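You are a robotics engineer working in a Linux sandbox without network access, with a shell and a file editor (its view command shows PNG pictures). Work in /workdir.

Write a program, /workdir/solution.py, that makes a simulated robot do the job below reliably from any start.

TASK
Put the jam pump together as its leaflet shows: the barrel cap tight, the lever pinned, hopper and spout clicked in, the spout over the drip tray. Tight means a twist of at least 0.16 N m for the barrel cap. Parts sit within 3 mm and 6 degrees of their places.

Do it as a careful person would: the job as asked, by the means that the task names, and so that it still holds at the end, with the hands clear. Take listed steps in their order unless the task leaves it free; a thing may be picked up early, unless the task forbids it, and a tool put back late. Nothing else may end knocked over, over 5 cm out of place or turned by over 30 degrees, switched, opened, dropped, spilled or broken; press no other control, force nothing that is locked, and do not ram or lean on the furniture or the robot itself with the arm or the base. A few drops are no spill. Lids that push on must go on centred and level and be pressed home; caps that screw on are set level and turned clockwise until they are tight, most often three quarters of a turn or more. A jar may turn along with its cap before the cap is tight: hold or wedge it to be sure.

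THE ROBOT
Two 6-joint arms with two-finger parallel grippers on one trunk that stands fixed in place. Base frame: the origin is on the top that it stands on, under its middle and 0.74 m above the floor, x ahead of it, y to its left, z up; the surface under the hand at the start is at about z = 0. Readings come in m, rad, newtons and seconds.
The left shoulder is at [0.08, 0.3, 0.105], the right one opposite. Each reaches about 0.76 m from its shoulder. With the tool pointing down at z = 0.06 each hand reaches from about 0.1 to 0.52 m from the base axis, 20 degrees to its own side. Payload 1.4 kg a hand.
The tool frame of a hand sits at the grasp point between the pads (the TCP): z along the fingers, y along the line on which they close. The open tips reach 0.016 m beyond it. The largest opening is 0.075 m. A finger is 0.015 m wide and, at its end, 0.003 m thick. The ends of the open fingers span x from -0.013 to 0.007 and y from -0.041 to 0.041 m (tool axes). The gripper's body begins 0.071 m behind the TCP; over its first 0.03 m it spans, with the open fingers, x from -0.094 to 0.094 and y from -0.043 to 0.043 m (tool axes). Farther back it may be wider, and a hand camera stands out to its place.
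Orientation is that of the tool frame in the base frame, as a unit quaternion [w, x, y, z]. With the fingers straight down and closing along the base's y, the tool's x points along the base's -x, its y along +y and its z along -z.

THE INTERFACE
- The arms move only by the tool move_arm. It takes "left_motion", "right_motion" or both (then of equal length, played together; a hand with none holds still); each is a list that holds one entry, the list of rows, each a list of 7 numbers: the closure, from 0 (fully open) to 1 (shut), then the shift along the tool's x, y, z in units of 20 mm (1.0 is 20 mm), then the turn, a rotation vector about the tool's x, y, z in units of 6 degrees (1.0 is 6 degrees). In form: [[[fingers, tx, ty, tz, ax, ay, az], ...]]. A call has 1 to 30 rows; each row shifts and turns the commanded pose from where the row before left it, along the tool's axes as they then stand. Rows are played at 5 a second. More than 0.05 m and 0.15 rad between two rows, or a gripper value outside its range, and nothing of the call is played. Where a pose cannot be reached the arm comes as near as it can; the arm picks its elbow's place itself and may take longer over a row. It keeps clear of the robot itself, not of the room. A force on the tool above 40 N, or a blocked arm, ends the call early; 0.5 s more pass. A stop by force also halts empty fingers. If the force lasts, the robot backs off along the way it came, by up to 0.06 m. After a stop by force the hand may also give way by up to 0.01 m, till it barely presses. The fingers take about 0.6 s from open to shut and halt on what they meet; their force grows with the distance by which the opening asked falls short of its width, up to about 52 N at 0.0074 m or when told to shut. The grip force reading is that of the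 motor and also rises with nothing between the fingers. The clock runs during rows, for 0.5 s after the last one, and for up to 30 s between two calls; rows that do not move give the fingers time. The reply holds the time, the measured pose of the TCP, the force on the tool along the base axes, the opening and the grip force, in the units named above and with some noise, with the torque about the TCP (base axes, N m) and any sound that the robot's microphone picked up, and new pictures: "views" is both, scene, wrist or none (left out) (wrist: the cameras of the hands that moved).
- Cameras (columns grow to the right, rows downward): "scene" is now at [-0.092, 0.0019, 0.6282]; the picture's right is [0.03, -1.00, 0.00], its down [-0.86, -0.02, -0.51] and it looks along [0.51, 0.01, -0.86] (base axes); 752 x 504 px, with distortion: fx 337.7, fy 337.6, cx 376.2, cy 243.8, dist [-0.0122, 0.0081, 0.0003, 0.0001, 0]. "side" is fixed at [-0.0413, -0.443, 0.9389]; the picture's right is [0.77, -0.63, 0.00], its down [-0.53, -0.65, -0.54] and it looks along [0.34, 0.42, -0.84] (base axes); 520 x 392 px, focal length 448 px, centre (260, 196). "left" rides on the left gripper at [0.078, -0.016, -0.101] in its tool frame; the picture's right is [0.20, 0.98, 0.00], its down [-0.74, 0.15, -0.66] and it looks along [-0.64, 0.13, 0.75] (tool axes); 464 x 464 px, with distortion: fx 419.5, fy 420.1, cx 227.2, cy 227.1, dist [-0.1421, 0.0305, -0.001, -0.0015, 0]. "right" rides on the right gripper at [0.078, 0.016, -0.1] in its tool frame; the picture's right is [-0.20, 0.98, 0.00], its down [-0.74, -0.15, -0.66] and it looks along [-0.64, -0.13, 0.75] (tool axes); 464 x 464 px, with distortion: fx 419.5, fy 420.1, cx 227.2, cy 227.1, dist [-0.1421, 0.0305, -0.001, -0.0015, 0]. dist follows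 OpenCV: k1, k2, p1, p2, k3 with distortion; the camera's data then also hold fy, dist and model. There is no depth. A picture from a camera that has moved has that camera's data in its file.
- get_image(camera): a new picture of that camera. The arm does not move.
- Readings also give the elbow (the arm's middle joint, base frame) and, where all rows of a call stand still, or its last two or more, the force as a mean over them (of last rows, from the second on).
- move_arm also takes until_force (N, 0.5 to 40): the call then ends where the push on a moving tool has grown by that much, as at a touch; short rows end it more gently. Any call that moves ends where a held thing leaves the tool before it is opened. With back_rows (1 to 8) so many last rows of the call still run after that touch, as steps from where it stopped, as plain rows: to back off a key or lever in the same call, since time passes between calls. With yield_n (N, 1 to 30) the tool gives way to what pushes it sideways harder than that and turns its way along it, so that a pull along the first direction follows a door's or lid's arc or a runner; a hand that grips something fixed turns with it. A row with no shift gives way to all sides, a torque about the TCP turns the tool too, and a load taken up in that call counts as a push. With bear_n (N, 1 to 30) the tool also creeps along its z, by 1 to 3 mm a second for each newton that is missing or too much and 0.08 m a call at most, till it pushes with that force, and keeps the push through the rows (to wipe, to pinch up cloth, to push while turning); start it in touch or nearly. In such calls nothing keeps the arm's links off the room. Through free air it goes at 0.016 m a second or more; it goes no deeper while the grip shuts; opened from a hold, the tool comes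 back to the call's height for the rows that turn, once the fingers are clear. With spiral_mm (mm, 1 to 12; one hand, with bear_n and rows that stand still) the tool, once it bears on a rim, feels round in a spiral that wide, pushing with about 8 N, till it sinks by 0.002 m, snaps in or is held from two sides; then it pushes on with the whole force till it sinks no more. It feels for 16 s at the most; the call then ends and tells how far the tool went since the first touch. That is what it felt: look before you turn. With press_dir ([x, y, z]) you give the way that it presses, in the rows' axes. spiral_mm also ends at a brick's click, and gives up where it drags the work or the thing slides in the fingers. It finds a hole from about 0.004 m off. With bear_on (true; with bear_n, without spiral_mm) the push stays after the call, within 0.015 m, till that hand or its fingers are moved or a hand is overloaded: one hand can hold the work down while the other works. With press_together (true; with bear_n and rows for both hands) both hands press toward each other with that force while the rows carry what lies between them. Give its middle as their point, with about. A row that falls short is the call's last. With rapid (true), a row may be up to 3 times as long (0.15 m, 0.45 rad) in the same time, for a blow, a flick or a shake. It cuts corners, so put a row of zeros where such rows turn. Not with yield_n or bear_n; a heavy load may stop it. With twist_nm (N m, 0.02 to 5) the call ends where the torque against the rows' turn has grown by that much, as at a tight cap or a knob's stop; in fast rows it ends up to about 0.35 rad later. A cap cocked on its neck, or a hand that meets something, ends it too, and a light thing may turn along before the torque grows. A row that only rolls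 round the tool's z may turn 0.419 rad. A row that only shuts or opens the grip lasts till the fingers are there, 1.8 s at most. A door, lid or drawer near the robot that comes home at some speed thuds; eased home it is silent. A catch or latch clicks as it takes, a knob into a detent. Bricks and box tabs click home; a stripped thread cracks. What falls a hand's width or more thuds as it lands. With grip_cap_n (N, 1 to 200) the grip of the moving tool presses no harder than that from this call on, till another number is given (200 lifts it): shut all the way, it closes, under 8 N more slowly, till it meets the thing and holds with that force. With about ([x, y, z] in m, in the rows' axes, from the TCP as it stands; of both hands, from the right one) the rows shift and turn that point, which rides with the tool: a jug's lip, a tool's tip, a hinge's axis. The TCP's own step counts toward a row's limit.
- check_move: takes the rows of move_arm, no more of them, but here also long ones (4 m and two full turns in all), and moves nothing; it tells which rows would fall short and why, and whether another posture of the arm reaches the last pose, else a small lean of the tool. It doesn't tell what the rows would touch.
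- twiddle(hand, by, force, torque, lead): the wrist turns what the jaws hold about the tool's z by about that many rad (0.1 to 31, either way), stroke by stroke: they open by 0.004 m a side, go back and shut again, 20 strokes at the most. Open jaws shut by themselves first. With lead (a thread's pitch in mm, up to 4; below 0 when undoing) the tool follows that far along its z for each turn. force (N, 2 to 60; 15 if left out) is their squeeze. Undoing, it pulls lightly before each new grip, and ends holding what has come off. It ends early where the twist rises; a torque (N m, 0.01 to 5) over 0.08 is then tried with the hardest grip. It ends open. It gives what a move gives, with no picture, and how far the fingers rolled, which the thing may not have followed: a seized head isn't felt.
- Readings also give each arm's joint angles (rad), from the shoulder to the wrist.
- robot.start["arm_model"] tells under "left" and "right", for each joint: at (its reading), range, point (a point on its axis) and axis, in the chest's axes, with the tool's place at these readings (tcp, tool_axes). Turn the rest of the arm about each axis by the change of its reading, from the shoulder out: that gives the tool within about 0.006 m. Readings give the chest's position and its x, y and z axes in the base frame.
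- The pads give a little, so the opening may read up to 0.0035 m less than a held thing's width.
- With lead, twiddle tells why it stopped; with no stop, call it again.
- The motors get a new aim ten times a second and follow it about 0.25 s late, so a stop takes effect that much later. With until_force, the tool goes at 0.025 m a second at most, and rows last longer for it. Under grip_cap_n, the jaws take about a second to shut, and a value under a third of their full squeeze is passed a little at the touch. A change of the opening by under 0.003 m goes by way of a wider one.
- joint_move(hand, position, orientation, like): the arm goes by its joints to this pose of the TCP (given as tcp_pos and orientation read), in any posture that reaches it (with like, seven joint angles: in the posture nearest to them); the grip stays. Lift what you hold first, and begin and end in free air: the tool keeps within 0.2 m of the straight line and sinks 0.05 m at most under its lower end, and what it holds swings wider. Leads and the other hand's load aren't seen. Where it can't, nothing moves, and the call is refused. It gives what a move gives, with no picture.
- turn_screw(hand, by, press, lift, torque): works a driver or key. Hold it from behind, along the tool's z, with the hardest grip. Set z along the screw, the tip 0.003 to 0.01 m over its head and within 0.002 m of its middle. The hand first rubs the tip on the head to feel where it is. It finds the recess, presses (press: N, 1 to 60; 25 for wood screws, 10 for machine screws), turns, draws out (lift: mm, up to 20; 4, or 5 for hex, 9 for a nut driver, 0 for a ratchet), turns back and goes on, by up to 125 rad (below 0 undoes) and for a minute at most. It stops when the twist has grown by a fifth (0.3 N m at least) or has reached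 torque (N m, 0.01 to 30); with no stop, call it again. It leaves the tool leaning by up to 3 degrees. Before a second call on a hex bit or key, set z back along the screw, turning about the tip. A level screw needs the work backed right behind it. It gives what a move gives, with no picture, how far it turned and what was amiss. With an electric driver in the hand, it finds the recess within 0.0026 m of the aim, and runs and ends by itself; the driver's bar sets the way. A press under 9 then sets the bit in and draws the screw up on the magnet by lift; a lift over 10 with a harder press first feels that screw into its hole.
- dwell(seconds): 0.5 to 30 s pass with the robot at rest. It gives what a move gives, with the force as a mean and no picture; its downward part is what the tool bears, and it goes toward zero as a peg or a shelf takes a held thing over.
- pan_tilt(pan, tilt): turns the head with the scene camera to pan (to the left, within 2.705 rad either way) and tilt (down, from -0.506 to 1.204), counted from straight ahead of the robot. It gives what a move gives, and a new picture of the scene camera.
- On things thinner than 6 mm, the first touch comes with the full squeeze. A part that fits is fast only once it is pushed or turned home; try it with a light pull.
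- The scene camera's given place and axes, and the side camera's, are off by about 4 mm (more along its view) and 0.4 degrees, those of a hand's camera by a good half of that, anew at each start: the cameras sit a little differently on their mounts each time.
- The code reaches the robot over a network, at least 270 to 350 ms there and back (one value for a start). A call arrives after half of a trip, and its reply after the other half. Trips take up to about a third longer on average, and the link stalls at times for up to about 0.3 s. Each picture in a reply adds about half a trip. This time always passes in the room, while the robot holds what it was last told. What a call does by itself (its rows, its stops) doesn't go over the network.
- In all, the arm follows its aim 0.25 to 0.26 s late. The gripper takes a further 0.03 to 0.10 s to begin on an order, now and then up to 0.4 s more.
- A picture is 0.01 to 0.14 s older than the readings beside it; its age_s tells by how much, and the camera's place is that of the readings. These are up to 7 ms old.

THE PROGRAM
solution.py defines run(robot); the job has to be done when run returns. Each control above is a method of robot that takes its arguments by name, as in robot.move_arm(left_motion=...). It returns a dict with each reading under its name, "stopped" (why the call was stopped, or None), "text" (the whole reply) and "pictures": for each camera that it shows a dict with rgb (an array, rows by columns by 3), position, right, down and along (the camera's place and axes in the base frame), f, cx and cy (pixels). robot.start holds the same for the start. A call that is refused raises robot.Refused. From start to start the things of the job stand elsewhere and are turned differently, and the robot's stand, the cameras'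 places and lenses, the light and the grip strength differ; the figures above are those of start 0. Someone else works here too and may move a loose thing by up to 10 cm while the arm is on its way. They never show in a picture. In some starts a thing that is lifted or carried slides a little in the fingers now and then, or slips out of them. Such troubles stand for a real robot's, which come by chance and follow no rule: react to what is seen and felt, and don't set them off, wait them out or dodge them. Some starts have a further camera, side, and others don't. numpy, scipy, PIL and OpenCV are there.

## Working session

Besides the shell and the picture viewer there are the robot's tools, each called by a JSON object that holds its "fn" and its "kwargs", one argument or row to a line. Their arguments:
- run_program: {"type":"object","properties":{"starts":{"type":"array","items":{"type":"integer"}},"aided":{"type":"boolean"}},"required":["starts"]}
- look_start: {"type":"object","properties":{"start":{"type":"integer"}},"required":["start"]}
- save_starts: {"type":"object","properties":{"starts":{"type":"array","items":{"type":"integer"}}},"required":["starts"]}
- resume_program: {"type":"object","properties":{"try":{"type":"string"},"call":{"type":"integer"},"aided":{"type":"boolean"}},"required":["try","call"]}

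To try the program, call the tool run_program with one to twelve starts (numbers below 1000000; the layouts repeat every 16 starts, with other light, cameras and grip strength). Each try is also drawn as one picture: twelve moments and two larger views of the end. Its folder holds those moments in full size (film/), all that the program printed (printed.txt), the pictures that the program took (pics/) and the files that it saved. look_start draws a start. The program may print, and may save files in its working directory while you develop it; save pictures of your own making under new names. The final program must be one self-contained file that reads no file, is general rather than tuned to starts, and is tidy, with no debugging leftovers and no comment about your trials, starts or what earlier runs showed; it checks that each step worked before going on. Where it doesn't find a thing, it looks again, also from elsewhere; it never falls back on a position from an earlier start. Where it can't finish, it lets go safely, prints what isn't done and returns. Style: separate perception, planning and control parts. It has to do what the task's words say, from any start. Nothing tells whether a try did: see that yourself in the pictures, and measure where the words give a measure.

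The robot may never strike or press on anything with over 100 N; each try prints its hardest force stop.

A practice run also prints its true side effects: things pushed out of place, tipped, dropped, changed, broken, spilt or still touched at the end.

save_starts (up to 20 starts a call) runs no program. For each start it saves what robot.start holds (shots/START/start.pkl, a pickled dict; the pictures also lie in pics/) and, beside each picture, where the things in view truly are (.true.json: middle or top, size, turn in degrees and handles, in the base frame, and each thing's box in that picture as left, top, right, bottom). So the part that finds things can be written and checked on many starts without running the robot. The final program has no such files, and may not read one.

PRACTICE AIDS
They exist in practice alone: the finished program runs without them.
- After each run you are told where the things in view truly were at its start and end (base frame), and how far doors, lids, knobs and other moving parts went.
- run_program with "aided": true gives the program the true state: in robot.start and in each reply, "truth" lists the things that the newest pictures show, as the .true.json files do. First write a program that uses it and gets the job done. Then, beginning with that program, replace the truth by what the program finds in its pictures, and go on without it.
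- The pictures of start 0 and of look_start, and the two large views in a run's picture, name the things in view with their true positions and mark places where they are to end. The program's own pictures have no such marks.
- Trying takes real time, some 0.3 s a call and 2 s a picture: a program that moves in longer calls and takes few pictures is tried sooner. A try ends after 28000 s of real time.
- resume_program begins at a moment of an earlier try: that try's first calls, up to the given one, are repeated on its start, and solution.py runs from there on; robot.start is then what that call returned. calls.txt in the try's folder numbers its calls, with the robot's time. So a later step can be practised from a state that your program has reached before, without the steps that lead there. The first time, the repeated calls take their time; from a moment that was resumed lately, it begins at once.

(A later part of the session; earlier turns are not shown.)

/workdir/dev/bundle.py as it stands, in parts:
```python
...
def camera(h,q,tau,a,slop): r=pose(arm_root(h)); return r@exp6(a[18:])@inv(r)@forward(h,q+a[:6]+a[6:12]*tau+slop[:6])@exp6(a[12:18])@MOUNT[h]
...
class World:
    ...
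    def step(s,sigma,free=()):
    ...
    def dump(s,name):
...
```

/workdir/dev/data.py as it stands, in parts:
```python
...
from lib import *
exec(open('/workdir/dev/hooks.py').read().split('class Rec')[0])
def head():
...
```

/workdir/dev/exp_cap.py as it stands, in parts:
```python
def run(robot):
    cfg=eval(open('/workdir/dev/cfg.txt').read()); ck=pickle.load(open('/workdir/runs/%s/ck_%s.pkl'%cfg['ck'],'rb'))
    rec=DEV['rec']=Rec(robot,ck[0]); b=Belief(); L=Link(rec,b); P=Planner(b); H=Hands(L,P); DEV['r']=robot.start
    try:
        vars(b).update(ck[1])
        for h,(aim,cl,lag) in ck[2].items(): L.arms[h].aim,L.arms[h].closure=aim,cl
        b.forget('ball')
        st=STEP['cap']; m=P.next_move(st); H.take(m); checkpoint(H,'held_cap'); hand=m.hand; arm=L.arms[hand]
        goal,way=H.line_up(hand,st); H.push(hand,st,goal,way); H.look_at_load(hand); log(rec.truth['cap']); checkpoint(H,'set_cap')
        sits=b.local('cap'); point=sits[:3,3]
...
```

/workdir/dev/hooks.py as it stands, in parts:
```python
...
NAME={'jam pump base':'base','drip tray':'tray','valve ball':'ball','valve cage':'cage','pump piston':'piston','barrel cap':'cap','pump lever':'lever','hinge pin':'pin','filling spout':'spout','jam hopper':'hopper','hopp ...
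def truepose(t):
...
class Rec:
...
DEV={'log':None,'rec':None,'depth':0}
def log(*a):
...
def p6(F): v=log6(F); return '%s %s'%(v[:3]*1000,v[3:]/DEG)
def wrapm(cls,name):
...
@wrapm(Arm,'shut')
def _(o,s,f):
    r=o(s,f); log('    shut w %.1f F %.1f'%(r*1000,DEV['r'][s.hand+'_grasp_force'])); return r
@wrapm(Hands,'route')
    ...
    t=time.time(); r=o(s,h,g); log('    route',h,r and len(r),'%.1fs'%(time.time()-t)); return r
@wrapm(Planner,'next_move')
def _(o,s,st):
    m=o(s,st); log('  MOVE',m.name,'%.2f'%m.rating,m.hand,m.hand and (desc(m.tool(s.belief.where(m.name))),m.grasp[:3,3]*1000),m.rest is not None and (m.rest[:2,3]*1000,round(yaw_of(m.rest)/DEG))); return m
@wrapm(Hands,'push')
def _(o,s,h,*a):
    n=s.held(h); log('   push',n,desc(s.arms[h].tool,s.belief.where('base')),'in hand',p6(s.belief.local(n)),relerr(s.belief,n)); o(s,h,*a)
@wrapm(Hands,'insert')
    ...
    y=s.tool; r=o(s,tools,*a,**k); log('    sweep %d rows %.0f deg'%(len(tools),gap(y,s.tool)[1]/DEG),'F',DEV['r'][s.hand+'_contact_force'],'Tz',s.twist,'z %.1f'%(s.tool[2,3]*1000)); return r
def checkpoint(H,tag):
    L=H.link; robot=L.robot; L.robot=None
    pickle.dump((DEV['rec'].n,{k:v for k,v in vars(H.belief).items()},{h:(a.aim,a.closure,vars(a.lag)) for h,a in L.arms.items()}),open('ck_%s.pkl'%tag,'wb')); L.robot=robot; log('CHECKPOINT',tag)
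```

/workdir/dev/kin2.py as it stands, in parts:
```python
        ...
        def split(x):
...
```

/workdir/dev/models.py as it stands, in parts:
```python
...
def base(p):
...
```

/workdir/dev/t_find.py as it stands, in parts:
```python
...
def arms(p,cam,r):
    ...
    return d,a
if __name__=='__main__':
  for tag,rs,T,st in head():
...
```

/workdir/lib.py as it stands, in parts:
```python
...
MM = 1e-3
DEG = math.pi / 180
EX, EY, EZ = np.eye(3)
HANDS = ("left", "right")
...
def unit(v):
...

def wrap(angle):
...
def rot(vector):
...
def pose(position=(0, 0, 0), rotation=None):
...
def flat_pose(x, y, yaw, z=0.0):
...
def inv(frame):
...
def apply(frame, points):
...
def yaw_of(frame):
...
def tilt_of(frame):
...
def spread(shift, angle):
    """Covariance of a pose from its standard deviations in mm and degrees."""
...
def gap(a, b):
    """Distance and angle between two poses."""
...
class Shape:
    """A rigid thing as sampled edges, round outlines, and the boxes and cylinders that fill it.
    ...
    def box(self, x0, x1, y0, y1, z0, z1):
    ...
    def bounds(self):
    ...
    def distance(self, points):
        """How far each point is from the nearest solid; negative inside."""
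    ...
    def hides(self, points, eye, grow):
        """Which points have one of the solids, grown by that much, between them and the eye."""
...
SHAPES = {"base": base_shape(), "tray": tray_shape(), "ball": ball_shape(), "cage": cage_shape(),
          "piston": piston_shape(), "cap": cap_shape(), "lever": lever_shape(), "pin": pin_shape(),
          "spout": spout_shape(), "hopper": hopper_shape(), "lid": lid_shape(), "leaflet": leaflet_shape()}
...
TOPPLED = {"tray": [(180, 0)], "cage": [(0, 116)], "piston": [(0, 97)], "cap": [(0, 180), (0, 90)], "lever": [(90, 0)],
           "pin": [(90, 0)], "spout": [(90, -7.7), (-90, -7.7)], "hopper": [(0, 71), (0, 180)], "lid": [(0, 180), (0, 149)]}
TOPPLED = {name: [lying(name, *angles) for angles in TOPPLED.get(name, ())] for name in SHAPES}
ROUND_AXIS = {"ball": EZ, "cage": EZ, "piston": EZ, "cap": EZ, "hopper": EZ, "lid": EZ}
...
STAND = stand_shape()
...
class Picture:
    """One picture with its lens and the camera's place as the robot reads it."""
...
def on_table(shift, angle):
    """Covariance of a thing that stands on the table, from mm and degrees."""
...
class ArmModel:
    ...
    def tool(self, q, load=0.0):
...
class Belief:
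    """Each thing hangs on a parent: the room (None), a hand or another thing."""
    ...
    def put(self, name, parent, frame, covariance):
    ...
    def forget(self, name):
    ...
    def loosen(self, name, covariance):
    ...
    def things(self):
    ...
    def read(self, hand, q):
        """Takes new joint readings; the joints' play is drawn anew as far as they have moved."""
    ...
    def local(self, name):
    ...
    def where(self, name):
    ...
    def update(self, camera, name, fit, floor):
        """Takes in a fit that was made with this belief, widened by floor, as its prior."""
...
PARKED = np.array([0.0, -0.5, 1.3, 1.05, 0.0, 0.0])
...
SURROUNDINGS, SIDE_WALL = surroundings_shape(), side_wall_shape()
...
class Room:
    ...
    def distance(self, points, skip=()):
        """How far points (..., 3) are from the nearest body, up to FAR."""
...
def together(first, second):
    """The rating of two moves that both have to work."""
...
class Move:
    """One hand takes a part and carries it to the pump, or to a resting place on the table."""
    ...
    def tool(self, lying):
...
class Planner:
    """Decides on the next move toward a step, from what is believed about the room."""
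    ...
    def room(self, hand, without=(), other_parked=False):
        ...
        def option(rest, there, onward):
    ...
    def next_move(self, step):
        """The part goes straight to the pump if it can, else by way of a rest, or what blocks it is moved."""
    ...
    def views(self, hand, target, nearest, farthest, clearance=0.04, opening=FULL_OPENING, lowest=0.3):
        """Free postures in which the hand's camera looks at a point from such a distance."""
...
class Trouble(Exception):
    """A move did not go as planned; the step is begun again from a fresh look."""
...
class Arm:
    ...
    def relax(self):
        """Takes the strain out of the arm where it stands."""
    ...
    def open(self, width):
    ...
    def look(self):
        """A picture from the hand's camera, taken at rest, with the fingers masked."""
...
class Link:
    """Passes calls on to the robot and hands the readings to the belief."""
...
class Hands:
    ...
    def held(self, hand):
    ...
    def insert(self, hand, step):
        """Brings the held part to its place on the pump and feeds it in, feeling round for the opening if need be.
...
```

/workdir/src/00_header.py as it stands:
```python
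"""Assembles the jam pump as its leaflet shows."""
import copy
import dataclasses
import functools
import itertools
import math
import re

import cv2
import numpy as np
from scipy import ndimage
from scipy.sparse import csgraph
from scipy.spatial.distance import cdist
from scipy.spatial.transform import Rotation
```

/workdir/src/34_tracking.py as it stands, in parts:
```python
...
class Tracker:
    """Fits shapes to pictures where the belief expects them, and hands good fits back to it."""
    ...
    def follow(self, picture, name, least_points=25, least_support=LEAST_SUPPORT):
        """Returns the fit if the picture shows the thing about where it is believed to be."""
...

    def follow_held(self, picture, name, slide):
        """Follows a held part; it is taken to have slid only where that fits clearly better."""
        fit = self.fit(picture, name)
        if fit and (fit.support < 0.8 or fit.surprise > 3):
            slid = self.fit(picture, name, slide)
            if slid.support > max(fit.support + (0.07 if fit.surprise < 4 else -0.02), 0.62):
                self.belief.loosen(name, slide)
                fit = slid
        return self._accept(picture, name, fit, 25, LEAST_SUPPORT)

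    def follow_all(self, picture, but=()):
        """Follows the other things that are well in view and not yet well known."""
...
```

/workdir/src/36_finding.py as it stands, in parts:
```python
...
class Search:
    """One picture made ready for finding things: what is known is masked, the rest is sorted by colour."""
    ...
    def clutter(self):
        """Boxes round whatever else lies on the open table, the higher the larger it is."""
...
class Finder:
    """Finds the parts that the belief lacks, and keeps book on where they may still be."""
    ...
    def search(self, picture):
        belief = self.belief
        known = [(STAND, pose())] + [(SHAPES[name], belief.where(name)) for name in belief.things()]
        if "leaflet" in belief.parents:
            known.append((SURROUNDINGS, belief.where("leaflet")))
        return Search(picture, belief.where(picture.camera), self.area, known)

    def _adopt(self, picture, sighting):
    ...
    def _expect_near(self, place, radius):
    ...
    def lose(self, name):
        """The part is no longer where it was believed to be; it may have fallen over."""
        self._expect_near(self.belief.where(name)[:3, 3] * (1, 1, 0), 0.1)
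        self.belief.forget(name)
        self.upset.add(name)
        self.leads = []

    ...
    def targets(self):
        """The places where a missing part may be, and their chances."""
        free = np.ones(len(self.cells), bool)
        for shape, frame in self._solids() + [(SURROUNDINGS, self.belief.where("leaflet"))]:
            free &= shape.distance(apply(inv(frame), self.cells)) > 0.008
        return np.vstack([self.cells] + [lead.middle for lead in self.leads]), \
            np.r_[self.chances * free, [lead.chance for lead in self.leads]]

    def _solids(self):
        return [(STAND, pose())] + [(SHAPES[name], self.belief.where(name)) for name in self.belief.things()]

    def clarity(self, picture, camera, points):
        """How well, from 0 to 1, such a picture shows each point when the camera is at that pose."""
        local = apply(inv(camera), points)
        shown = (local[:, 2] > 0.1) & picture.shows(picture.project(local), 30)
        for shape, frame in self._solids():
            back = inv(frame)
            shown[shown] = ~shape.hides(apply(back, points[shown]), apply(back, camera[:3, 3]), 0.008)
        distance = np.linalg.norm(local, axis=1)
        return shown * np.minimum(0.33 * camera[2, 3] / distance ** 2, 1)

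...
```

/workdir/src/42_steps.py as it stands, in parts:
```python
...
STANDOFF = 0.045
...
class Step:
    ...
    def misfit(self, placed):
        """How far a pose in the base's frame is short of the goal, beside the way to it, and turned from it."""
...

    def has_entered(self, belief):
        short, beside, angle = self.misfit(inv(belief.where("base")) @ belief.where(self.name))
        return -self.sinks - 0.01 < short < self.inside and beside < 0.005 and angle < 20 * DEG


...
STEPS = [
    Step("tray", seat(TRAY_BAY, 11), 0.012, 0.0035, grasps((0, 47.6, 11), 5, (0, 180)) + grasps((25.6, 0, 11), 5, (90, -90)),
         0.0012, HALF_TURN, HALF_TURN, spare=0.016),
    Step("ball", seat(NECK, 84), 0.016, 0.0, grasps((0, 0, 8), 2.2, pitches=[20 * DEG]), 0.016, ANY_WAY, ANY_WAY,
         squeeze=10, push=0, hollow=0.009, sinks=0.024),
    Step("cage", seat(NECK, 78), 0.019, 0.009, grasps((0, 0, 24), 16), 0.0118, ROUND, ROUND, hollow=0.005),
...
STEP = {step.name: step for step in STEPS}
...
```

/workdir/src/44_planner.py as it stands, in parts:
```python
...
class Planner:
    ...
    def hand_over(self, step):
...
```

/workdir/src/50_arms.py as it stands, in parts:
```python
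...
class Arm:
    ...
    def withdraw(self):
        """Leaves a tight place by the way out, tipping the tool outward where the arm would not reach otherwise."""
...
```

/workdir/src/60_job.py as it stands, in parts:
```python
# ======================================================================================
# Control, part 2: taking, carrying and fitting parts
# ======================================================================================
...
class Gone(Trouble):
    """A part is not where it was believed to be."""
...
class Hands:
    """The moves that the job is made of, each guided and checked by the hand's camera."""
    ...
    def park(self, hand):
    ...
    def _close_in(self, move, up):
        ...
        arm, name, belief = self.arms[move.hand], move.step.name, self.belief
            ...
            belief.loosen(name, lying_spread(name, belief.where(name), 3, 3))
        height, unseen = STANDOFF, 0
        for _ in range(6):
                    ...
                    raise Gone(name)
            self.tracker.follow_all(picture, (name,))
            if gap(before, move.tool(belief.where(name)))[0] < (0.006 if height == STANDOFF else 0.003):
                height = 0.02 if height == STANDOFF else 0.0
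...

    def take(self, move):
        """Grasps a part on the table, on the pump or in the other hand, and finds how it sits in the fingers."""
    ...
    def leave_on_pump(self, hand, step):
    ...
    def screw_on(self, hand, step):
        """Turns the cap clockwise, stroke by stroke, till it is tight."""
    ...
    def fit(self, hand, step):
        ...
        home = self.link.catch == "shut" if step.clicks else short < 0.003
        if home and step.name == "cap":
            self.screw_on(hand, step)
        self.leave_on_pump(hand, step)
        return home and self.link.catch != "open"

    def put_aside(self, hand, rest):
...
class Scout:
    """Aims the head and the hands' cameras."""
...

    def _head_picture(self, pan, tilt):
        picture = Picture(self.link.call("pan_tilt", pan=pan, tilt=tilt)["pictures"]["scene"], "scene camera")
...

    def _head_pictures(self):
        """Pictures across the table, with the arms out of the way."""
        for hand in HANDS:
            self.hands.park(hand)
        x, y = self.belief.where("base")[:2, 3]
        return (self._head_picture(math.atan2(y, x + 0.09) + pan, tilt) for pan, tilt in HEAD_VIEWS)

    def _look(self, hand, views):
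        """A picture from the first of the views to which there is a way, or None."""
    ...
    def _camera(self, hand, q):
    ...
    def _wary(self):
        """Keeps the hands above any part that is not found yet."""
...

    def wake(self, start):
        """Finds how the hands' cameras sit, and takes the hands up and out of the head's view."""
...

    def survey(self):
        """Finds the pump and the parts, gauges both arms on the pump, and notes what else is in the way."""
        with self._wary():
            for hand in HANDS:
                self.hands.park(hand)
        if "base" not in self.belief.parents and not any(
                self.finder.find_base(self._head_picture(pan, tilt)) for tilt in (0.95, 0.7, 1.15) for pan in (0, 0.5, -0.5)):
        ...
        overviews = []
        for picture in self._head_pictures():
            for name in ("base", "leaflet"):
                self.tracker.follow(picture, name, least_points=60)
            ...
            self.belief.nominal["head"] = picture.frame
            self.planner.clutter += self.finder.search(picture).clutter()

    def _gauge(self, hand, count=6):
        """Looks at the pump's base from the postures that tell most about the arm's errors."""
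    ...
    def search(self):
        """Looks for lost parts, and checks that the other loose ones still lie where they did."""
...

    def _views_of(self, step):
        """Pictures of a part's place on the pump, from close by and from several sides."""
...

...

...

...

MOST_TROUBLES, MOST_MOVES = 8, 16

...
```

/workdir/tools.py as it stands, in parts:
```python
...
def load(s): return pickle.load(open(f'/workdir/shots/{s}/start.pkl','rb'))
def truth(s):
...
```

```bash
cd /workdir && python - <<'E'
def sub(path, old, new, count=1):
    s=open(path).read(); assert old in s, (path, old); open(path,'w').write(s.replace(old,new,count))
sub('src/00_header.py','import copy\n','import contextlib\nimport copy\n')
sub('src/34_tracking.py','''    def follow_held(self''','''    def misses(self, picture, name):
        """Whether the picture should show the thing where it is believed to be, and clearly does not."""
        fit = self.fit(picture, name)
        return bool(fit) and fit.count >= 20 and (fit.support < 0.45 or fit.surprise > 5.5)

    def follow_held(self''')
sub('src/36_finding.py','''    def _solids(self):
        return [(STAND, pose())] + [(SHAPES[name], self.belief.where(name)) for name in self.belief.things()]

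    def clarity(self, picture, camera, points):''','''    def _solids(self, but=None):
        return [(STAND, pose())] + [(SHAPES[name], self.belief.where(name)) for name in self.belief.things() if name != but]

    def clarity(self, picture, camera, points, but=None, margin=0.008):''')
sub('src/36_finding.py','''        for shape, frame in self._solids():
            back = inv(frame)
            shown[shown] = ~shape.hides(apply(back, points[shown]), apply(back, camera[:3, 3]), 0.008)''','''        for shape, frame in self._solids(but):
            back = inv(frame)
            shown[shown] = ~shape.hides(apply(back, points[shown]), apply(back, camera[:3, 3]), margin)''')
sub('src/36_finding.py','''        belief = self.belief
        known = [(STAND, pose())] + [(SHAPES[name], belief.where(name)) for name in belief.things()]
        if "leaflet" in belief.parents:
            known.append((SURROUNDINGS, belief.where("leaflet")))
        return Search(picture, belief.where(picture.camera), self.area, known)
''','''        return Search(picture, self.belief.where(picture.camera), self.area, self._solids())
''')
sub('src/36_finding.py','''        return [(STAND, pose())] + [(SHAPES[name], self.belief.where(name)) for name in self.belief.things() if name != but]
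''','''        things = [(SHAPES[name], self.belief.where(name)) for name in self.belief.things() if name != but]
        walls = [(SURROUNDINGS, self.belief.where("leaflet"))] if "leaflet" in self.belief.parents else []
        return [(STAND, pose())] + things + walls
''')
sub('src/36_finding.py','''in self._solids() + [(SURROUNDINGS, self.belief.where("leaflet"))]:''','''in self._solids():''')
sub('src/36_finding.py','''        self._expect_near(self.belief.where(name)[:3, 3] * (1, 1, 0), 0.1)
        self.belief.forget(name)
''','''        if name in self.belief.parents:
            self._expect_near(self.belief.where(name)[:3, 3] * (1, 1, 0), 0.1)
        self.belief.forget(name)
''')
sub('src/42_steps.py','''    def has_entered(self, belief):
        short, beside, angle = self.misfit(inv(belief.where("base")) @ belief.where(self.name))
        return -self.sinks - 0.01 < short < self.inside and''','''    def has_entered(self, belief):
        """Whether the part is so far in that it may be let go."""
        short, beside, angle = self.misfit(inv(belief.where("base")) @ belief.where(self.name))
        return -self.sinks - 0.01 < short < min(self.inside, 0.012) and''')
s=open('src/60_job.py').read()
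a=s.index('        height, unseen = STANDOFF, 0'); b=s.index('            self.tracker.follow_all(picture, (name,))\n            if gap(before')
s=s[:a]+'''        height = STANDOFF
        for _ in range(6):
            picture, before = arm.look(), move.tool(belief.where(name))
            if not self.tracker.follow(picture, name) and self.tracker.misses(picture, name):
                raise Gone(name)
'''+s[b:]
s=s.replace('''        if home and step.name == "cap":
            self.screw_on(hand, step)
''','''        if not home and not step.has_entered(self.belief):
            raise Trouble(f"the {step.name} sticks on its way in")
        if home and step.name == "cap":
            self.screw_on(hand, step)
''')
a=s.index('MOST_TROUBLES, MOST_MOVES')
s=s[:a]+'''MOST_TROUBLES, MOST_MOVES = 8, 18


class Job:
    """Works through the leaflet, and starts a step afresh whenever something goes wrong."""

    def __init__(self, robot):
        self.belief = Belief()
        self.link, self.planner, tracker = Link(robot, self.belief), Planner(self.belief), Tracker(self.belief)
        self.hands, self.finder = Hands(self.link, self.planner, tracker), Finder(self.belief, tracker)
        self.scout, self.to_do = Scout(self.hands, self.finder), list(STEPS)
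        self.fittings = 0           # how often the present part has seemed to go home
        self.pinching = None        # the hand that has picked up a toppled part
        self.grasp_failed = False   # whether there was trouble since the last grasp

    def run(self):
        try:
            self.scout.wake()
            self._persist(self.scout.survey)
            while self.to_do:
                self.fittings = 0
                self._persist(functools.partial(self._advance, self.to_do[0]))
                self.to_do.pop(0)
            print("The jam pump is put together.")
        except Trouble as trouble:
            print(f"Stopped, because {trouble}. Not done: {', '.join(step.name for step in self.to_do)}.")
        self._finish()

    def _persist(self, action):
        """Repeats an action till it reports success."""
        troubles = 0
        for _ in range(MOST_MOVES):
            try:
                self._recover()
                if action():
                    return
            except Trouble as trouble:
                troubles, self.grasp_failed = troubles + 1, True
                if troubles > MOST_TROUBLES:
                    raise
                print(f"Trying again: {trouble}.")
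                if isinstance(trouble, Gone) and self.belief.parents.get(trouble.name) not in HANDS:
                    self.finder.lose(trouble.name)
        raise Trouble("it takes too many moves")

    def _recover(self):
        """Frees the hands from wherever a trouble has left them; an empty hand goes first."""
        for hand in sorted(HANDS, key=lambda each: self.belief.held(each) is not None):
            arm, name = self.link.arms[hand], self.belief.held(hand)
            if name and STEP[name].has_entered(self.belief):
                self.hands.leave_on_pump(hand, STEP[name])
            elif name and not arm.grips:
                arm.least_width = None
                self.finder.lose(name)
            elif arm.grips and not name:
                arm.open(arm.width + 0.014)
            if arm.way_out is not None:
                arm.relax()
                arm.withdraw()

    def _next_move(self, step):
        """A held part goes on to the pump, unless that has failed with this grasp; a pinched one changes hands."""
        name = next(filter(None, map(self.belief.held, HANDS)), None)
        if name is None:
            return self.planner.next_move(step)
        onward = functools.partial(self.planner.next_move, step)
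        aside = functools.partial(self.planner.put_aside, STEP[name], self.belief.where(step.name)[:3, 3])
        across = functools.partial(self.planner.hand_over, STEP[name])
        if self.belief.parents[name] == self.pinching:
            plans = [across]
        else:
            plans = [aside, across] if name != step.name else [aside, onward, across] if self.grasp_failed else [onward, across]
        return next((move for move in (plan() for plan in plans) if move.rating > 0), Move(STEP[name]))

    def _advance(self, step):
        """Makes one move toward a step; returns whether the step is then done."""
        if step.name in self.finder.missing and self._turns_up_in_place(step):
            return True
        move = self._next_move(step)
        if move.rating <= 0:
            raise Trouble(f"there is no way to move the {move.step.name}")
        if self.belief.parents[move.step.name] != move.hand:
            if move.meeting is None:
                self.pinching = None if move.carries else move.hand
            self.hands.take(move)
            self.grasp_failed = False
        if move.rest is not None:
            self.hands.put_aside(move.hand, move.rest)
        return move.carries and move.rest is None and self._fit(move.hand, step)

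    def _turns_up_in_place(self, step):
        """Looks for a lost part on the table, and then on the pump; returns whether there is no more to do for it."""
        self.scout.search()
        if step.name not in self.finder.missing:
            return False
        self.belief.put(step.name, "base", step.home, spread(3, 4))
        sits = self.scout.inspect(step)
        if sits is None and not self.fittings:
            raise Gone(step.name)
        if sits is None:
            print(f"The {step.name} went home by feel and lies nowhere else, but the cameras do not show it.")
        return sits is None or (sits and (self.fittings > 0 or not step.push))

    def _fit(self, hand, step):
        fast = self.hands.fit(hand, step)
        self.fittings += fast
        sits = self.scout.inspect(step, hand, 1.4 ** max(self.fittings - 1, 0))
        if sits is None:
            raise Gone(step.name)
        if not (sits and fast):
            raise Trouble(f"the {step.name} is not home")
        return True

    def _finish(self):
        """Puts down what is still held and takes the hands away."""
        for hand in HANDS:
            with contextlib.suppress(Trouble):
                self._recover()
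                name = self.belief.held(hand)
                move = name and self.planner.put_aside(STEP[name])
                if move and move.rating > 0:
                    self.hands.put_aside(hand, move.rest)
            with contextlib.suppress(Trouble):
                self.hands.park(hand)


def run(robot):
    Job(robot).run()
'''
s=s.replace('def wake(self, start):','def wake(self):')
s=s.replace('''            self.planner.clutter += self.finder.search(picture).clutter()
''','''            self.planner.clutter += self.finder.search(picture).clutter()
        return True
''')
s=s.replace('''        with self._wary():
            pictures = self._head_pictures()
        for picture in pictures:
''','''        for picture in self._head_pictures():
''')
s=s.replace('''        with self._wary():
            for hand in HANDS:
                self.hands.park(hand)
        if "base" not in''','''        self._park()
        if "base" not in''')
s=s.replace('''        for hand in HANDS:
            self.hands.park(hand)
        x, y = self''','''        self._park()
        x, y = self''')
s=s.replace('''    def _head_picture(self, pan''','''    def _park(self):
        with self._wary():
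            for hand in HANDS:
                self.hands.park(hand)

    def _head_picture(self, pan''')
a=s.index('    def _views_of'); b=s.index('# ======================================================================================\n# The job')
s=s[:a]+'''    def _views_of(self, step, hand):
        """Pictures of a part's place on the pump: from where the given hand is, and then from several sides."""
        if hand:
            picture = self.arms[hand].look()
            self.tracker.follow(picture, "base")
            yield picture
        points, taken = apply(self.belief.where("base") @ step.home, SHAPES[step.name].cloud), []
        target = points.mean(0)
        options = [(each, q, self._camera(each, q)) for each in HANDS
                   for q in self.planner.views(each, target, 0.16, 0.32, 1.05 if step.name == "ball" else 0.45)[:25]]

        def worth(option):
            eye = option[2][:3, 3]
            shown = self.finder.clarity(self.lenses[option[0]], option[2], points, step.name, -MM).mean()
            return shown + 0.5 * unit(eye - target)[2] + 0.2 * (option[0] == hand) + sum(cdist([eye], taken)[0] if taken else ())

        for _ in range(min(3, len(options))):
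            options.sort(key=worth, reverse=True)
            picture = self._look(options[0][0], [q for each, q, _ in options if each == options[0][0]])
            taken.append(options.pop(0)[2][:3, 3])
            if picture:
                yield picture

    def inspect(self, step, hand=None, slack=1.0):
        """Whether a part sits at its place on the pump; None if it does not show there."""
        belief, seen = self.belief, False
        if step.name == "ball":
            belief.put(step.name, "base", step.home, spread(0.5, 0.01))
            return any(map(self.finder.shows_ball, self._views_of(step, hand))) or None
        for picture in self._views_of(step, hand):
            belief.loosen(step.name, spread(1.0, 1.5))
            if self.tracker.follow(picture, step.name, least_points=15):
                short, beside, angle = step.misfit(belief.local(step.name))
                seen = True
                if math.hypot(short + step.sinks, beside) < 0.003 * slack and angle < 5 * DEG * slack:
                    return True
        return False if seen else None


'''+s[b:]
open('src/60_job.py','w').write(s)
E
sed -i 's/^import math$/import math/' src/00_header.py; cat build.sh; ./build.sh && python -c "import lib" && (python -m pyflakes lib.py 2>/dev/null || echo nopyflakes)
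```

```text
#!/bin/bash
cd /workdir; cat src/[0-9]*.py > lib.py
nopyflakes
```

```bash
cd /workdir && python - <<'E'
s=open('dev/hooks.py').read()
s=s.replace('''def _(o,s,f):
    r=o(s,f); log('    shut w %.1f F %.1f'%(r*1000,DEV['r'][s.hand+'_grasp_force'])); return r''','''def _(o,s,f,w):
    r=o(s,f,w); log('    shut w %.1f F %.1f'%(s.width*1000,DEV['r'][s.hand+'_grasp_force']),r); return r''')
a=s.index("@wrapm(Planner,'next_move')"); b=s.index("@wrapm(Hands,'push')")
s=s[:a]+'''@wrapm(Job,'_next_move')
def _(o,s,st):
    t=time.time(); m=o(s,st); log('  MOVE',m.step.name,'%.2f'%m.rating,m.hand,m.hand and (desc(m.tool(s.belief.where(m.step.name))),m.grasp[:3,3]*1000),m.rest is not None and (m.rest[:2,3]*1000,round(yaw_of(m.rest)/DEG)),'' if m.carries else 'PINCH' if m.meeting is None else 'MEET '+p6(m.meeting),'%.1fs'%(time.time()-t)); return m
def terr(name,F):
    T=DEV['rec'].truth if DEV['rec'] else {}
    if name not in T: return ''
    lo,hi=SHAPES[name].bounds; return 'err %.0f tilt %.0f/%s'%(np.linalg.norm(apply(F,(lo+hi)/2)-T[name]['centre'])*1000,tilt_of(F)/DEG,T[name].get('tilt'))+('' if name in ROUND_AXIS else ' yaw %.0f'%(wrap(yaw_of(F)-yaw_of(truepose(T[name])))/DEG))
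@wrapm(Finder,'_convinces')
def _(o,s,seen):
    r=o(s,seen); log('   sight',seen.name,'%.2f'%seen.score,'YES' if r else 'no ','close' if seen.is_close else 'far',terr(seen.name,seen.frame)); return r
@wrapm(Finder,'scan')
def _(o,s,p):
    t=time.time(); o(s,p); log('  scan',p.camera,'missing',s.missing,'%.1fs'%(time.time()-t))
@wrapm(Finder,'focus')
def _(o,s):
    r=o(s); log('  focus',r*1000); return r
@wrapm(Finder,'lose')
def _(o,s,n):
    log('  LOSE',n,DEV['rec'].truth.get(n)); o(s,n)
@wrapm(Finder,'shows_ball')
def _(o,s,p):
    r=o(s,p); log('   ball shows',r); return r
@wrapm(Tracker,'misses')
def _(o,s,p,n):
    f=s.fit(p,n); r=o(s,p,n); log('   misses',n,r,f and 'sup %.2f n %d sur %.1f'%(f.support,f.count,f.surprise)); return r
@wrapm(Scout,'inspect')
def _(o,s,st,*a):
    r=o(s,st,*a); log('  INSPECT',st.name,r,np.array(st.misfit(s.belief.local(st.name)))*(1000,1000,1/DEG),truemis(st)); return r
def truemis(st):
    T=DEV['rec'].truth
    if st.name not in T: return ''
    B=truepose(T['base']); lo,hi=SHAPES[st.name].bounds; t=T[st.name]
    return 'TRUE off %s tilt %s'%((apply(inv(B),t['centre'])-apply(st.home,(lo+hi)/2))*1000,t.get('tilt'))+('' if st.name in ROUND_AXIS else ' yaw %.0f'%(wrap(yaw_of(truepose(t))-yaw_of(B))/DEG))
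_oldinit=Trouble.__init__
def _tinit(s,*a): _oldinit(s,*a); log('TROUBLE',*a)
Trouble.__init__=_tinit
'''+s[b:]
s=s.replace("n=s.held(h)","n=s.belief.held(h)")
a=s.index('def checkpoint')
s=s[:a]+'''def checkpoint(J,tag):
    L=J.link; lens={h:{k:v for k,v in vars(p).items() if k not in('tone','_edge_maps','rgb')} for h,p in J.scout.lenses.items()}
    pickle.dump((DEV['rec'].n,vars(J.belief),{h:(a.aim,a.closure,a.least_width,vars(a.lag)) for h,a in L.arms.items()},[(sh.bounds,F) for sh,F in J.planner.clutter],
                 {k:getattr(J.finder,k) for k in('area','cells','chances','upset')},lens,[st.name for st in J.to_do]),open('ck_%s.pkl'%tag,'wb')); log('CHECKPOINT',tag,'cpu %.0f'%time.process_time())
def restore(J,ck):
    vars(J.belief).update(ck[1]); vars(J.finder).update(ck[4]); J.to_do=[STEP[n] for n in ck[6]]
    for h,(aim,cl,lw,lag) in ck[2].items(): a=J.link.arms[h]; a.aim,a.closure,a.least_width=aim,cl,lw; vars(a.lag).update(lag)
    for (lo,hi),F in ck[3]: sh=Shape(); sh.box(*np.c_[lo,hi].ravel()*1000); J.planner.clutter.append((sh,F))
    for h,d in ck[5].items(): p=Picture.__new__(Picture); vars(p).update(d); J.scout.lenses[h]=p
'''
open('dev/hooks.py','w').write(s)
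E
cat > dev/main1.py <<'E'
class Halt(Exception): pass
def run(robot):
    cfg=DEV['cfg']=eval(open('/workdir/dev/cfg.txt').read()); ck=cfg.get('ck') and pickle.load(open('/workdir/runs/%s/ck_%s.pkl'%cfg['ck'],'rb'))
    rec=DEV['rec']=Rec(robot,ck[0] if ck else 0); DEV['r']=robot.start; J=Job(rec)
    if ck: restore(J,ck); J.scout.wake=lambda:None; J.scout.survey=lambda:True
    persist=J._persist
    def p(action):
        if isinstance(action,functools.partial):
            name=J.to_do[0].name; checkpoint(J,name)
            if name=='tray':
                for n in J.belief.things(): log('   belief',n,terr(n,J.belief.where(n)))
                log('   clutter',[(tuple((F[:2,3]*1000).round()),tuple((sh.bounds[1]*(2000,2000,1000)).round())) for sh,F in J.planner.clutter].__repr__().replace('np.float64','').replace('.0',''))
            if cfg.get('stop')==name: raise Halt
            if cfg.get('before'): exec(open('/workdir/dev/'+cfg['before']).read(),globals()); before(J,name)
            log('STEP',name)
        persist(action)
    J._persist=p
    try: J.run(); log('END',[st.name for st in J.to_do],[truemis(st) for st in STEPS])
    except Halt: pass
    except Exception: log(traceback.format_exc()); print('CRASH')
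E
cat > mk.sh <<'E'
#!/bin/bash
# dev build; argument: cfg dict
cd /workdir; ./build.sh; cat lib.py dev/hooks.py dev/main1.py > solution.py; echo "${1:-dict()}" > dev/cfg.txt; python -c "import solution"
E
chmod +x mk.sh; ./mk.sh "dict(stop='tray')"
cat > dev/t_plan.py <<'E'
import sys,time,os; sys.path.insert(0,'/workdir')
from dev.data import *
def world(s):
    T=truth(s); b=Belief()
    for n,t in T.items():
        if n in NAME: b.put(NAME[n],None,truepose(t),on_table(1,1))
    t=T.get('leaflet',dict(centre=b.where('base')[:2,3]+[.25,0.03],yaw=-90)); b.put('leaflet',None,flat_pose(*t['centre'][:2],(t['yaw']+90)*DEG)@pose((-.0965,0,0)),on_table(1,1))
    for h in HANDS: b.read(h,PARKED.copy())
    return b
def desc(tool,base=np.eye(4)):
    R=base[:3,:3].T@tool[:3,:3]; y=R[:,1]; az=math.atan2(-y[0],y[1]); z=rot(-EZ*az)@R[:,2]
    return '%4d/%3d%s'%(round(az/DEG),round(math.atan2(z[0],-z[2])/DEG),'' if abs(y[2])<.02 else '/%d'%round(math.asin(y[2])/DEG))
if __name__=='__main__':
  for s in map(int,sys.argv[1:] or range(16)):
    b=world(s); base=b.where('base'); P=Planner(b); t=time.time()
    for st in STEPS:
        for k in range(4):
            m=P.next_move(st); n=m.step.name
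            if m.rating<float(os.environ.get('TH',.4)) or m.rest is not None: print(s,'%-7s %.2f'%(n,m.rating),m.hand,m.hand and (desc(m.tool(b.where(n))),(m.grasp[:3,3]*1000).round()),'open %d'%(m.opening*1000),m.rest is not None and (m.rest[:2,3]*1000,round(yaw_of(m.rest)/DEG)))
            if m.rest is None: break
            b.put(n,None,m.rest,on_table(1,1))
        b.put(st.name,'base',st.home,spread(1,1))
    print(s,'%.1fs'%(time.time()-t),[len(P.views(h,apply(base,(0,0,.06)),0.2,.33)) for h in HANDS])
E
cat > dev/t_top.py <<'E'
"offline planning for toppled parts"
import sys,time,os; sys.path.insert(0,'/workdir')
from dev.t_plan import *
rng=np.random.default_rng(1)
for name in sys.argv[1].split(','):
  for ri,rest in enumerate(TOPPLED[name]):
    out=[]; t=time.time()
    for s in map(int,sys.argv[2:]):
        b=world(s); P=Planner(b)
        for st in STEPS:
            if st.name==name: break
            b.put(st.name,'base',st.home,spread(1,1))
        here=b.where(name)[:3,3]; room=P.room('left',(name,))
        for k in range(100):
            F=flat_pose(*here[:2]+rng.normal(size=2)*.03,rng.uniform(0,6.3))@rest
            if room.distance(apply(F,SHAPES[name].cloud)).min()>0.005: break
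        b.put(name,None,F,on_table(1,1)); m=P.next_move(STEP[name]); o='%.2f'%m.rating+('' if m.step.name==name else '(aside %s)'%m.step.name)
        if m.rating>0 and m.step.name==name:
            b.put(name,m.hand,inv(m.grasp),spread(1,1)); b.openings[m.hand]=m.step.width; h=P.hand_over(STEP[name]); o+='>%.2f'%h.rating
            if h.rating>0:
                b.put(name,h.hand,inv(h.grasp),spread(1,1)); f=P.next_move(STEP[name]); o+='>%.2f%s'%(f.rating,'' if f.rest is None else 'r')
        out.append(o)
    print(name,ri,' | '.join(out),'%.0fs'%(time.time()-t),flush=True)
E
timeout 500 python dev/t_plan.py 0 3 8; timeout 500 python dev/t_top.py spout,piston,hopper,cage 0 1 2 3
```

```text
0 lever   1.54 right ('  10/  5', array([-54.,  -0.,  20.])) open 35 (array([109.3,  35.1]), 150)
0 spout   0.48 right ('  66/ 45/9', array([-5., -1., 35.])) open 35 (array([359.9,  16.3]), -25)
0 3.2s [158, 129]
3 spout   0.35 left ('  40/  5/9', array([-0.,  0., 36.])) open 35 False
3 2.7s [164, 115]
8 lever   0.25 right (' -40/ 25/9', array([-25.,  -0.,  20.])) open 25 (array([190.7,  24.9]), -30)
8 lever   1.38 right (' -30/  0', array([-55.,   0.,  19.])) open 35 (array([185.1,  60.7]), 60)
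8 3.4s [43, 54]
spout 0 0.42>0.88>0.94 | 0.46>0.46>0.72r | -0.31 | 0.38>0.46>0.46 5s
spout 1 0.77>0.87>0.94 | 0.84>0.86>0.91 | 0.60>0.59>0.66 | -9.00 5s
piston 0 1.45>1.29>1.57 | 1.39>1.45>1.56 | 1.29>1.33>1.58 | 1.45>1.48>1.56 10s
hopper 0 -9.00 | 1.18>1.20>1.28 | 0.95>1.20>1.27 | 0.43>0.45>0.58r 10s
hopper 1 -9.00 | -9.00 | -9.00 | -9.00 0s
cage 0 1.07>1.09>1.39 | 1.11>1.11>1.33 | 1.27>1.29>1.46 | 0.89>0.90>1.45 14s
```

{"fn": "run_program", "kwargs": {
  "starts": [34,37,40,43],
  "aided": true
}}

```text
start 34: the program ran to its end; ended at 336 s after 83 calls; force stops 0; side effects: none; picture: runs/017_start34/film.png
truly, at the start (base frame, m): jam pump base middle [0.36, 0.02, 0.083], turned -90.0 degrees; drip tray middle [0.227, 0.309, 0.009], turned 31.0 degrees; valve ball middle [0.475, 0.222, 0.008], turned -146.0 degrees; valve cage middle [0.181, 0.059, 0.015], turned 73.0 degrees; pump piston middle [0.166, -0.144, 0.04], turned 157.0 degrees; pump lever middle [0.486, -0.075, 0.009], turned -176.0 degrees; hinge pin middle [0.213, -0.064, 0.01], turned -92.0 degrees; hopper lid middle [0.488, 0.321, 0.017], turned 58.0 degrees; barrel cap middle [0.331, -0.188, 0.009], turned 4.0 degrees; filling spout middle [0.433, -0.161, 0.021], turned 9.0 degrees; jam hopper middle [0.396, 0.189, 0.052], turned -86.0 degrees; sliding lid middle [0.364, 0.446, 0.014], turned -90.0 degrees; sliding lid middle [0.264, 0.446, 0.014], turned -90.0 degrees; sliding lid middle [0.264, 0.542, 0.014], turned -90.0 degrees; leaflet middle [0.629, 0.02, 0.133], turned -90.0 degrees; frozen cocoa dough roll middle [0.245, 0.665, 0.024], turned 50.0 degrees
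truly, at the end (base frame, m): jam pump base middle [0.36, 0.02, 0.083], turned -90.0 degrees; drip tray middle [0.227, 0.309, 0.009], turned 31.0 degrees; valve ball middle [0.475, 0.222, 0.008], turned -146.0 degrees; valve cage middle [0.181, 0.059, 0.015], turned 73.0 degrees; pump piston middle [0.166, -0.144, 0.04], turned 157.0 degrees; pump lever middle [0.486, -0.075, 0.009], turned -176.0 degrees; hinge pin middle [0.213, -0.064, 0.01], turned -92.0 degrees; hopper lid middle [0.488, 0.321, 0.017], turned 58.0 degrees; barrel cap middle [0.331, -0.188, 0.009], turned 4.0 degrees; filling spout middle [0.433, -0.161, 0.021], turned 9.0 degrees; jam hopper middle [0.396, 0.189, 0.052], turned -86.0 degrees; leaflet middle [0.629, 0.02, 0.133], turned -90.0 degrees

start 37: the program ran to its end; ended at 197 s after 53 calls; force stops 0; side effects: none; picture: runs/017_start37/film.png
truly, at the start (base frame, m): jam pump base middle [0.391, -0.074, 0.083], turned -99.0 degrees; drip tray middle [0.194, -0.133, 0.009], turned -123.0 degrees; valve ball middle [0.18, 0.213, 0.008], turned -154.0 degrees; valve cage middle [0.432, 0.319, 0.015], turned 171.0 degrees; pump piston middle [0.16, -0.033, 0.04], turned 21.0 degrees; pump lever middle [0.455, -0.319, 0.009], turned 13.0 degrees; hinge pin middle [0.253, -0.252, 0.01], turned -128.0 degrees; hopper lid middle [0.179, 0.114, 0.017], turned 113.0 degrees; barrel cap middle [0.373, -0.298, 0.009], turned 170.0 degrees; filling spout middle [0.528, 0.196, 0.021], turned 70.0 degrees; jam hopper middle [0.399, 0.155, 0.052], turned 93.0 degrees; sliding lid middle [0.364, 0.346, 0.014], turned -90.0 degrees; sliding lid middle [0.264, 0.346, 0.014], turned -90.0 degrees; sliding lid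 middle [0.364, 0.442, 0.014], turned -90.0 degrees; sliding lid middle [0.264, 0.442, 0.014], turned -90.0 degrees; leaflet middle [0.622, -0.095, 0.133], turned -90.0 degrees
truly, at the end (base frame, m): jam pump base middle [0.391, -0.074, 0.083], turned -99.0 degrees; drip tray middle [0.194, -0.133, 0.009], turned -123.0 degrees; valve ball middle [0.18, 0.213, 0.008], turned -154.0 degrees; valve cage middle [0.432, 0.319, 0.015], turned 171.0 degrees; pump piston middle [0.16, -0.033, 0.04], turned 21.0 degrees; pump lever middle [0.455, -0.319, 0.009], turned 13.0 degrees; hinge pin middle [0.253, -0.252, 0.01], turned -128.0 degrees; hopper lid middle [0.179, 0.114, 0.017], turned 113.0 degrees; barrel cap middle [0.373, -0.298, 0.009], turned 170.0 degrees; filling spout middle [0.528, 0.196, 0.021], turned 70.0 degrees; jam hopper middle [0.399, 0.155, 0.052], turned 93.0 degrees

start 40: the program ran to its end; ended at 308 s after 76 calls; force stops 0; side effects: none; picture: runs/017_start40/film.png
truly, at the start (base frame, m): jam pump base middle [0.329, -0.317, 0.083], turned -88.0 degrees; drip tray middle [0.171, -0.277, 0.009], turned -95.0 degrees; valve ball middle [0.166, 0.026, 0.008], turned 34.0 degrees; valve cage middle [0.146, -0.114, 0.015], turned -170.0 degrees; pump piston middle [0.275, -0.563, 0.04], turned -87.0 degrees; pump lever middle [0.611, -0.52, 0.009], turned 50.0 degrees; hinge pin middle [0.325, -0.555, 0.01], turned -86.0 degrees; hopper lid middle [0.318, 0.016, 0.017], turned -94.0 degrees; barrel cap middle [0.171, -0.475, 0.009], turned 39.0 degrees; filling spout middle [0.222, -0.072, 0.021], turned 18.0 degrees; jam hopper middle [0.339, -0.122, 0.052], turned -80.0 degrees; sliding lid middle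 [0.364, 0.242, 0.014], turned -90.0 degrees; sliding lid middle [0.264, 0.242, 0.014], turned -90.0 degrees; sliding lid middle [0.364, 0.146, 0.014], turned -90.0 degrees; leaflet middle [0.58, -0.216, 0.133], turned -89.0 degrees; frozen cocoa dough roll middle [0.245, 0.365, 0.024], turned 50.0 degrees
truly, at the end (base frame, m): jam pump base middle [0.329, -0.317, 0.083], turned -88.0 degrees; drip tray middle [0.171, -0.277, 0.009], turned -95.0 degrees; valve ball middle [0.166, 0.026, 0.008], turned 34.0 degrees; valve cage middle [0.146, -0.114, 0.015], turned -170.0 degrees; pump piston middle [0.275, -0.563, 0.04], turned -87.0 degrees; pump lever middle [0.611, -0.52, 0.009], turned 50.0 degrees; hinge pin middle [0.325, -0.555, 0.01], turned -86.0 degrees; hopper lid middle [0.318, 0.016, 0.017], turned -94.0 degrees; barrel cap middle [0.171, -0.475, 0.009], turned 39.0 degrees; filling spout middle [0.222, -0.072, 0.021], turned 18.0 degrees; jam hopper middle [0.409, -0.162, 0.052], turned -80.0 degrees; sliding lid middle [0.364, 0.242, 0.014], turned -90.0 degrees; sliding lid middle [0.264, 0.242, 0.014], turned -90.0 degrees; sliding lid middle [0.364, 0.146, 0.014], turned -90.0 degrees; sliding lid middle [0.264, 0.146, 0.014], turned -90.0 degrees

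start 43: the program ran to its end; ended at 261 s after 65 calls; force stops 0; side effects: none; picture: runs/017_start43/film.png
truly, at the start (base frame, m): jam pump base middle [0.354, -0.179, 0.083], turned -86.0 degrees; drip tray middle [0.155, -0.37, 0.009], turned 99.0 degrees; valve ball middle [0.486, -0.005, 0.008], turned 91.0 degrees; valve cage middle [0.107, 0.002, 0.015], turned 5.0 degrees; pump piston middle [0.226, -0.451, 0.04], turned -12.0 degrees; pump lever middle [0.409, -0.424, 0.009], turned 6.0 degrees; hinge pin middle [0.228, -0.359, 0.01], turned -102.0 degrees; hopper lid middle [0.387, 0.123, 0.017], turned -93.0 degrees; barrel cap middle [0.349, -0.393, 0.009], turned 86.0 degrees; filling spout middle [0.177, -0.124, 0.021], turned 153.0 degrees; jam hopper middle [0.395, -0.003, 0.052], turned -85.0 degrees; sliding lid middle [0.364, 0.342, 0.014], turned -90.0 degrees; sliding lid middle [0.364, 0.246, 0.014], turned -90.0 degrees; sliding lid middle [0.264, 0.342, 0.014], turned -90.0 degrees; sliding lid middle [0.264, 0.246, 0.014], turned -90.0 degrees; leaflet middle [0.612, -0.182, 0.133], turned -90.0 degrees
truly, at the end (base frame, m): jam pump base middle [0.354, -0.179, 0.083], turned -86.0 degrees; drip tray middle [0.155, -0.37, 0.009], turned 99.0 degrees; valve ball middle [0.486, -0.005, 0.008], turned 91.0 degrees; valve cage middle [0.107, 0.002, 0.015], turned 5.0 degrees; pump piston middle [0.226, -0.451, 0.04], turned -12.0 degrees; pump lever middle [0.409, -0.424, 0.009], turned 6.0 degrees; hinge pin middle [0.228, -0.359, 0.01], turned -102.0 degrees; hopper lid middle [0.387, 0.123, 0.017], turned -93.0 degrees; barrel cap middle [0.349, -0.393, 0.009], turned 86.0 degrees; filling spout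 middle [0.177, -0.124, 0.021], turned 153.0 degrees; jam hopper middle [0.395, -0.003, 0.052], turned -85.0 degrees; leaflet middle [0.612, -0.182, 0.133], turned -90.0 degrees
```

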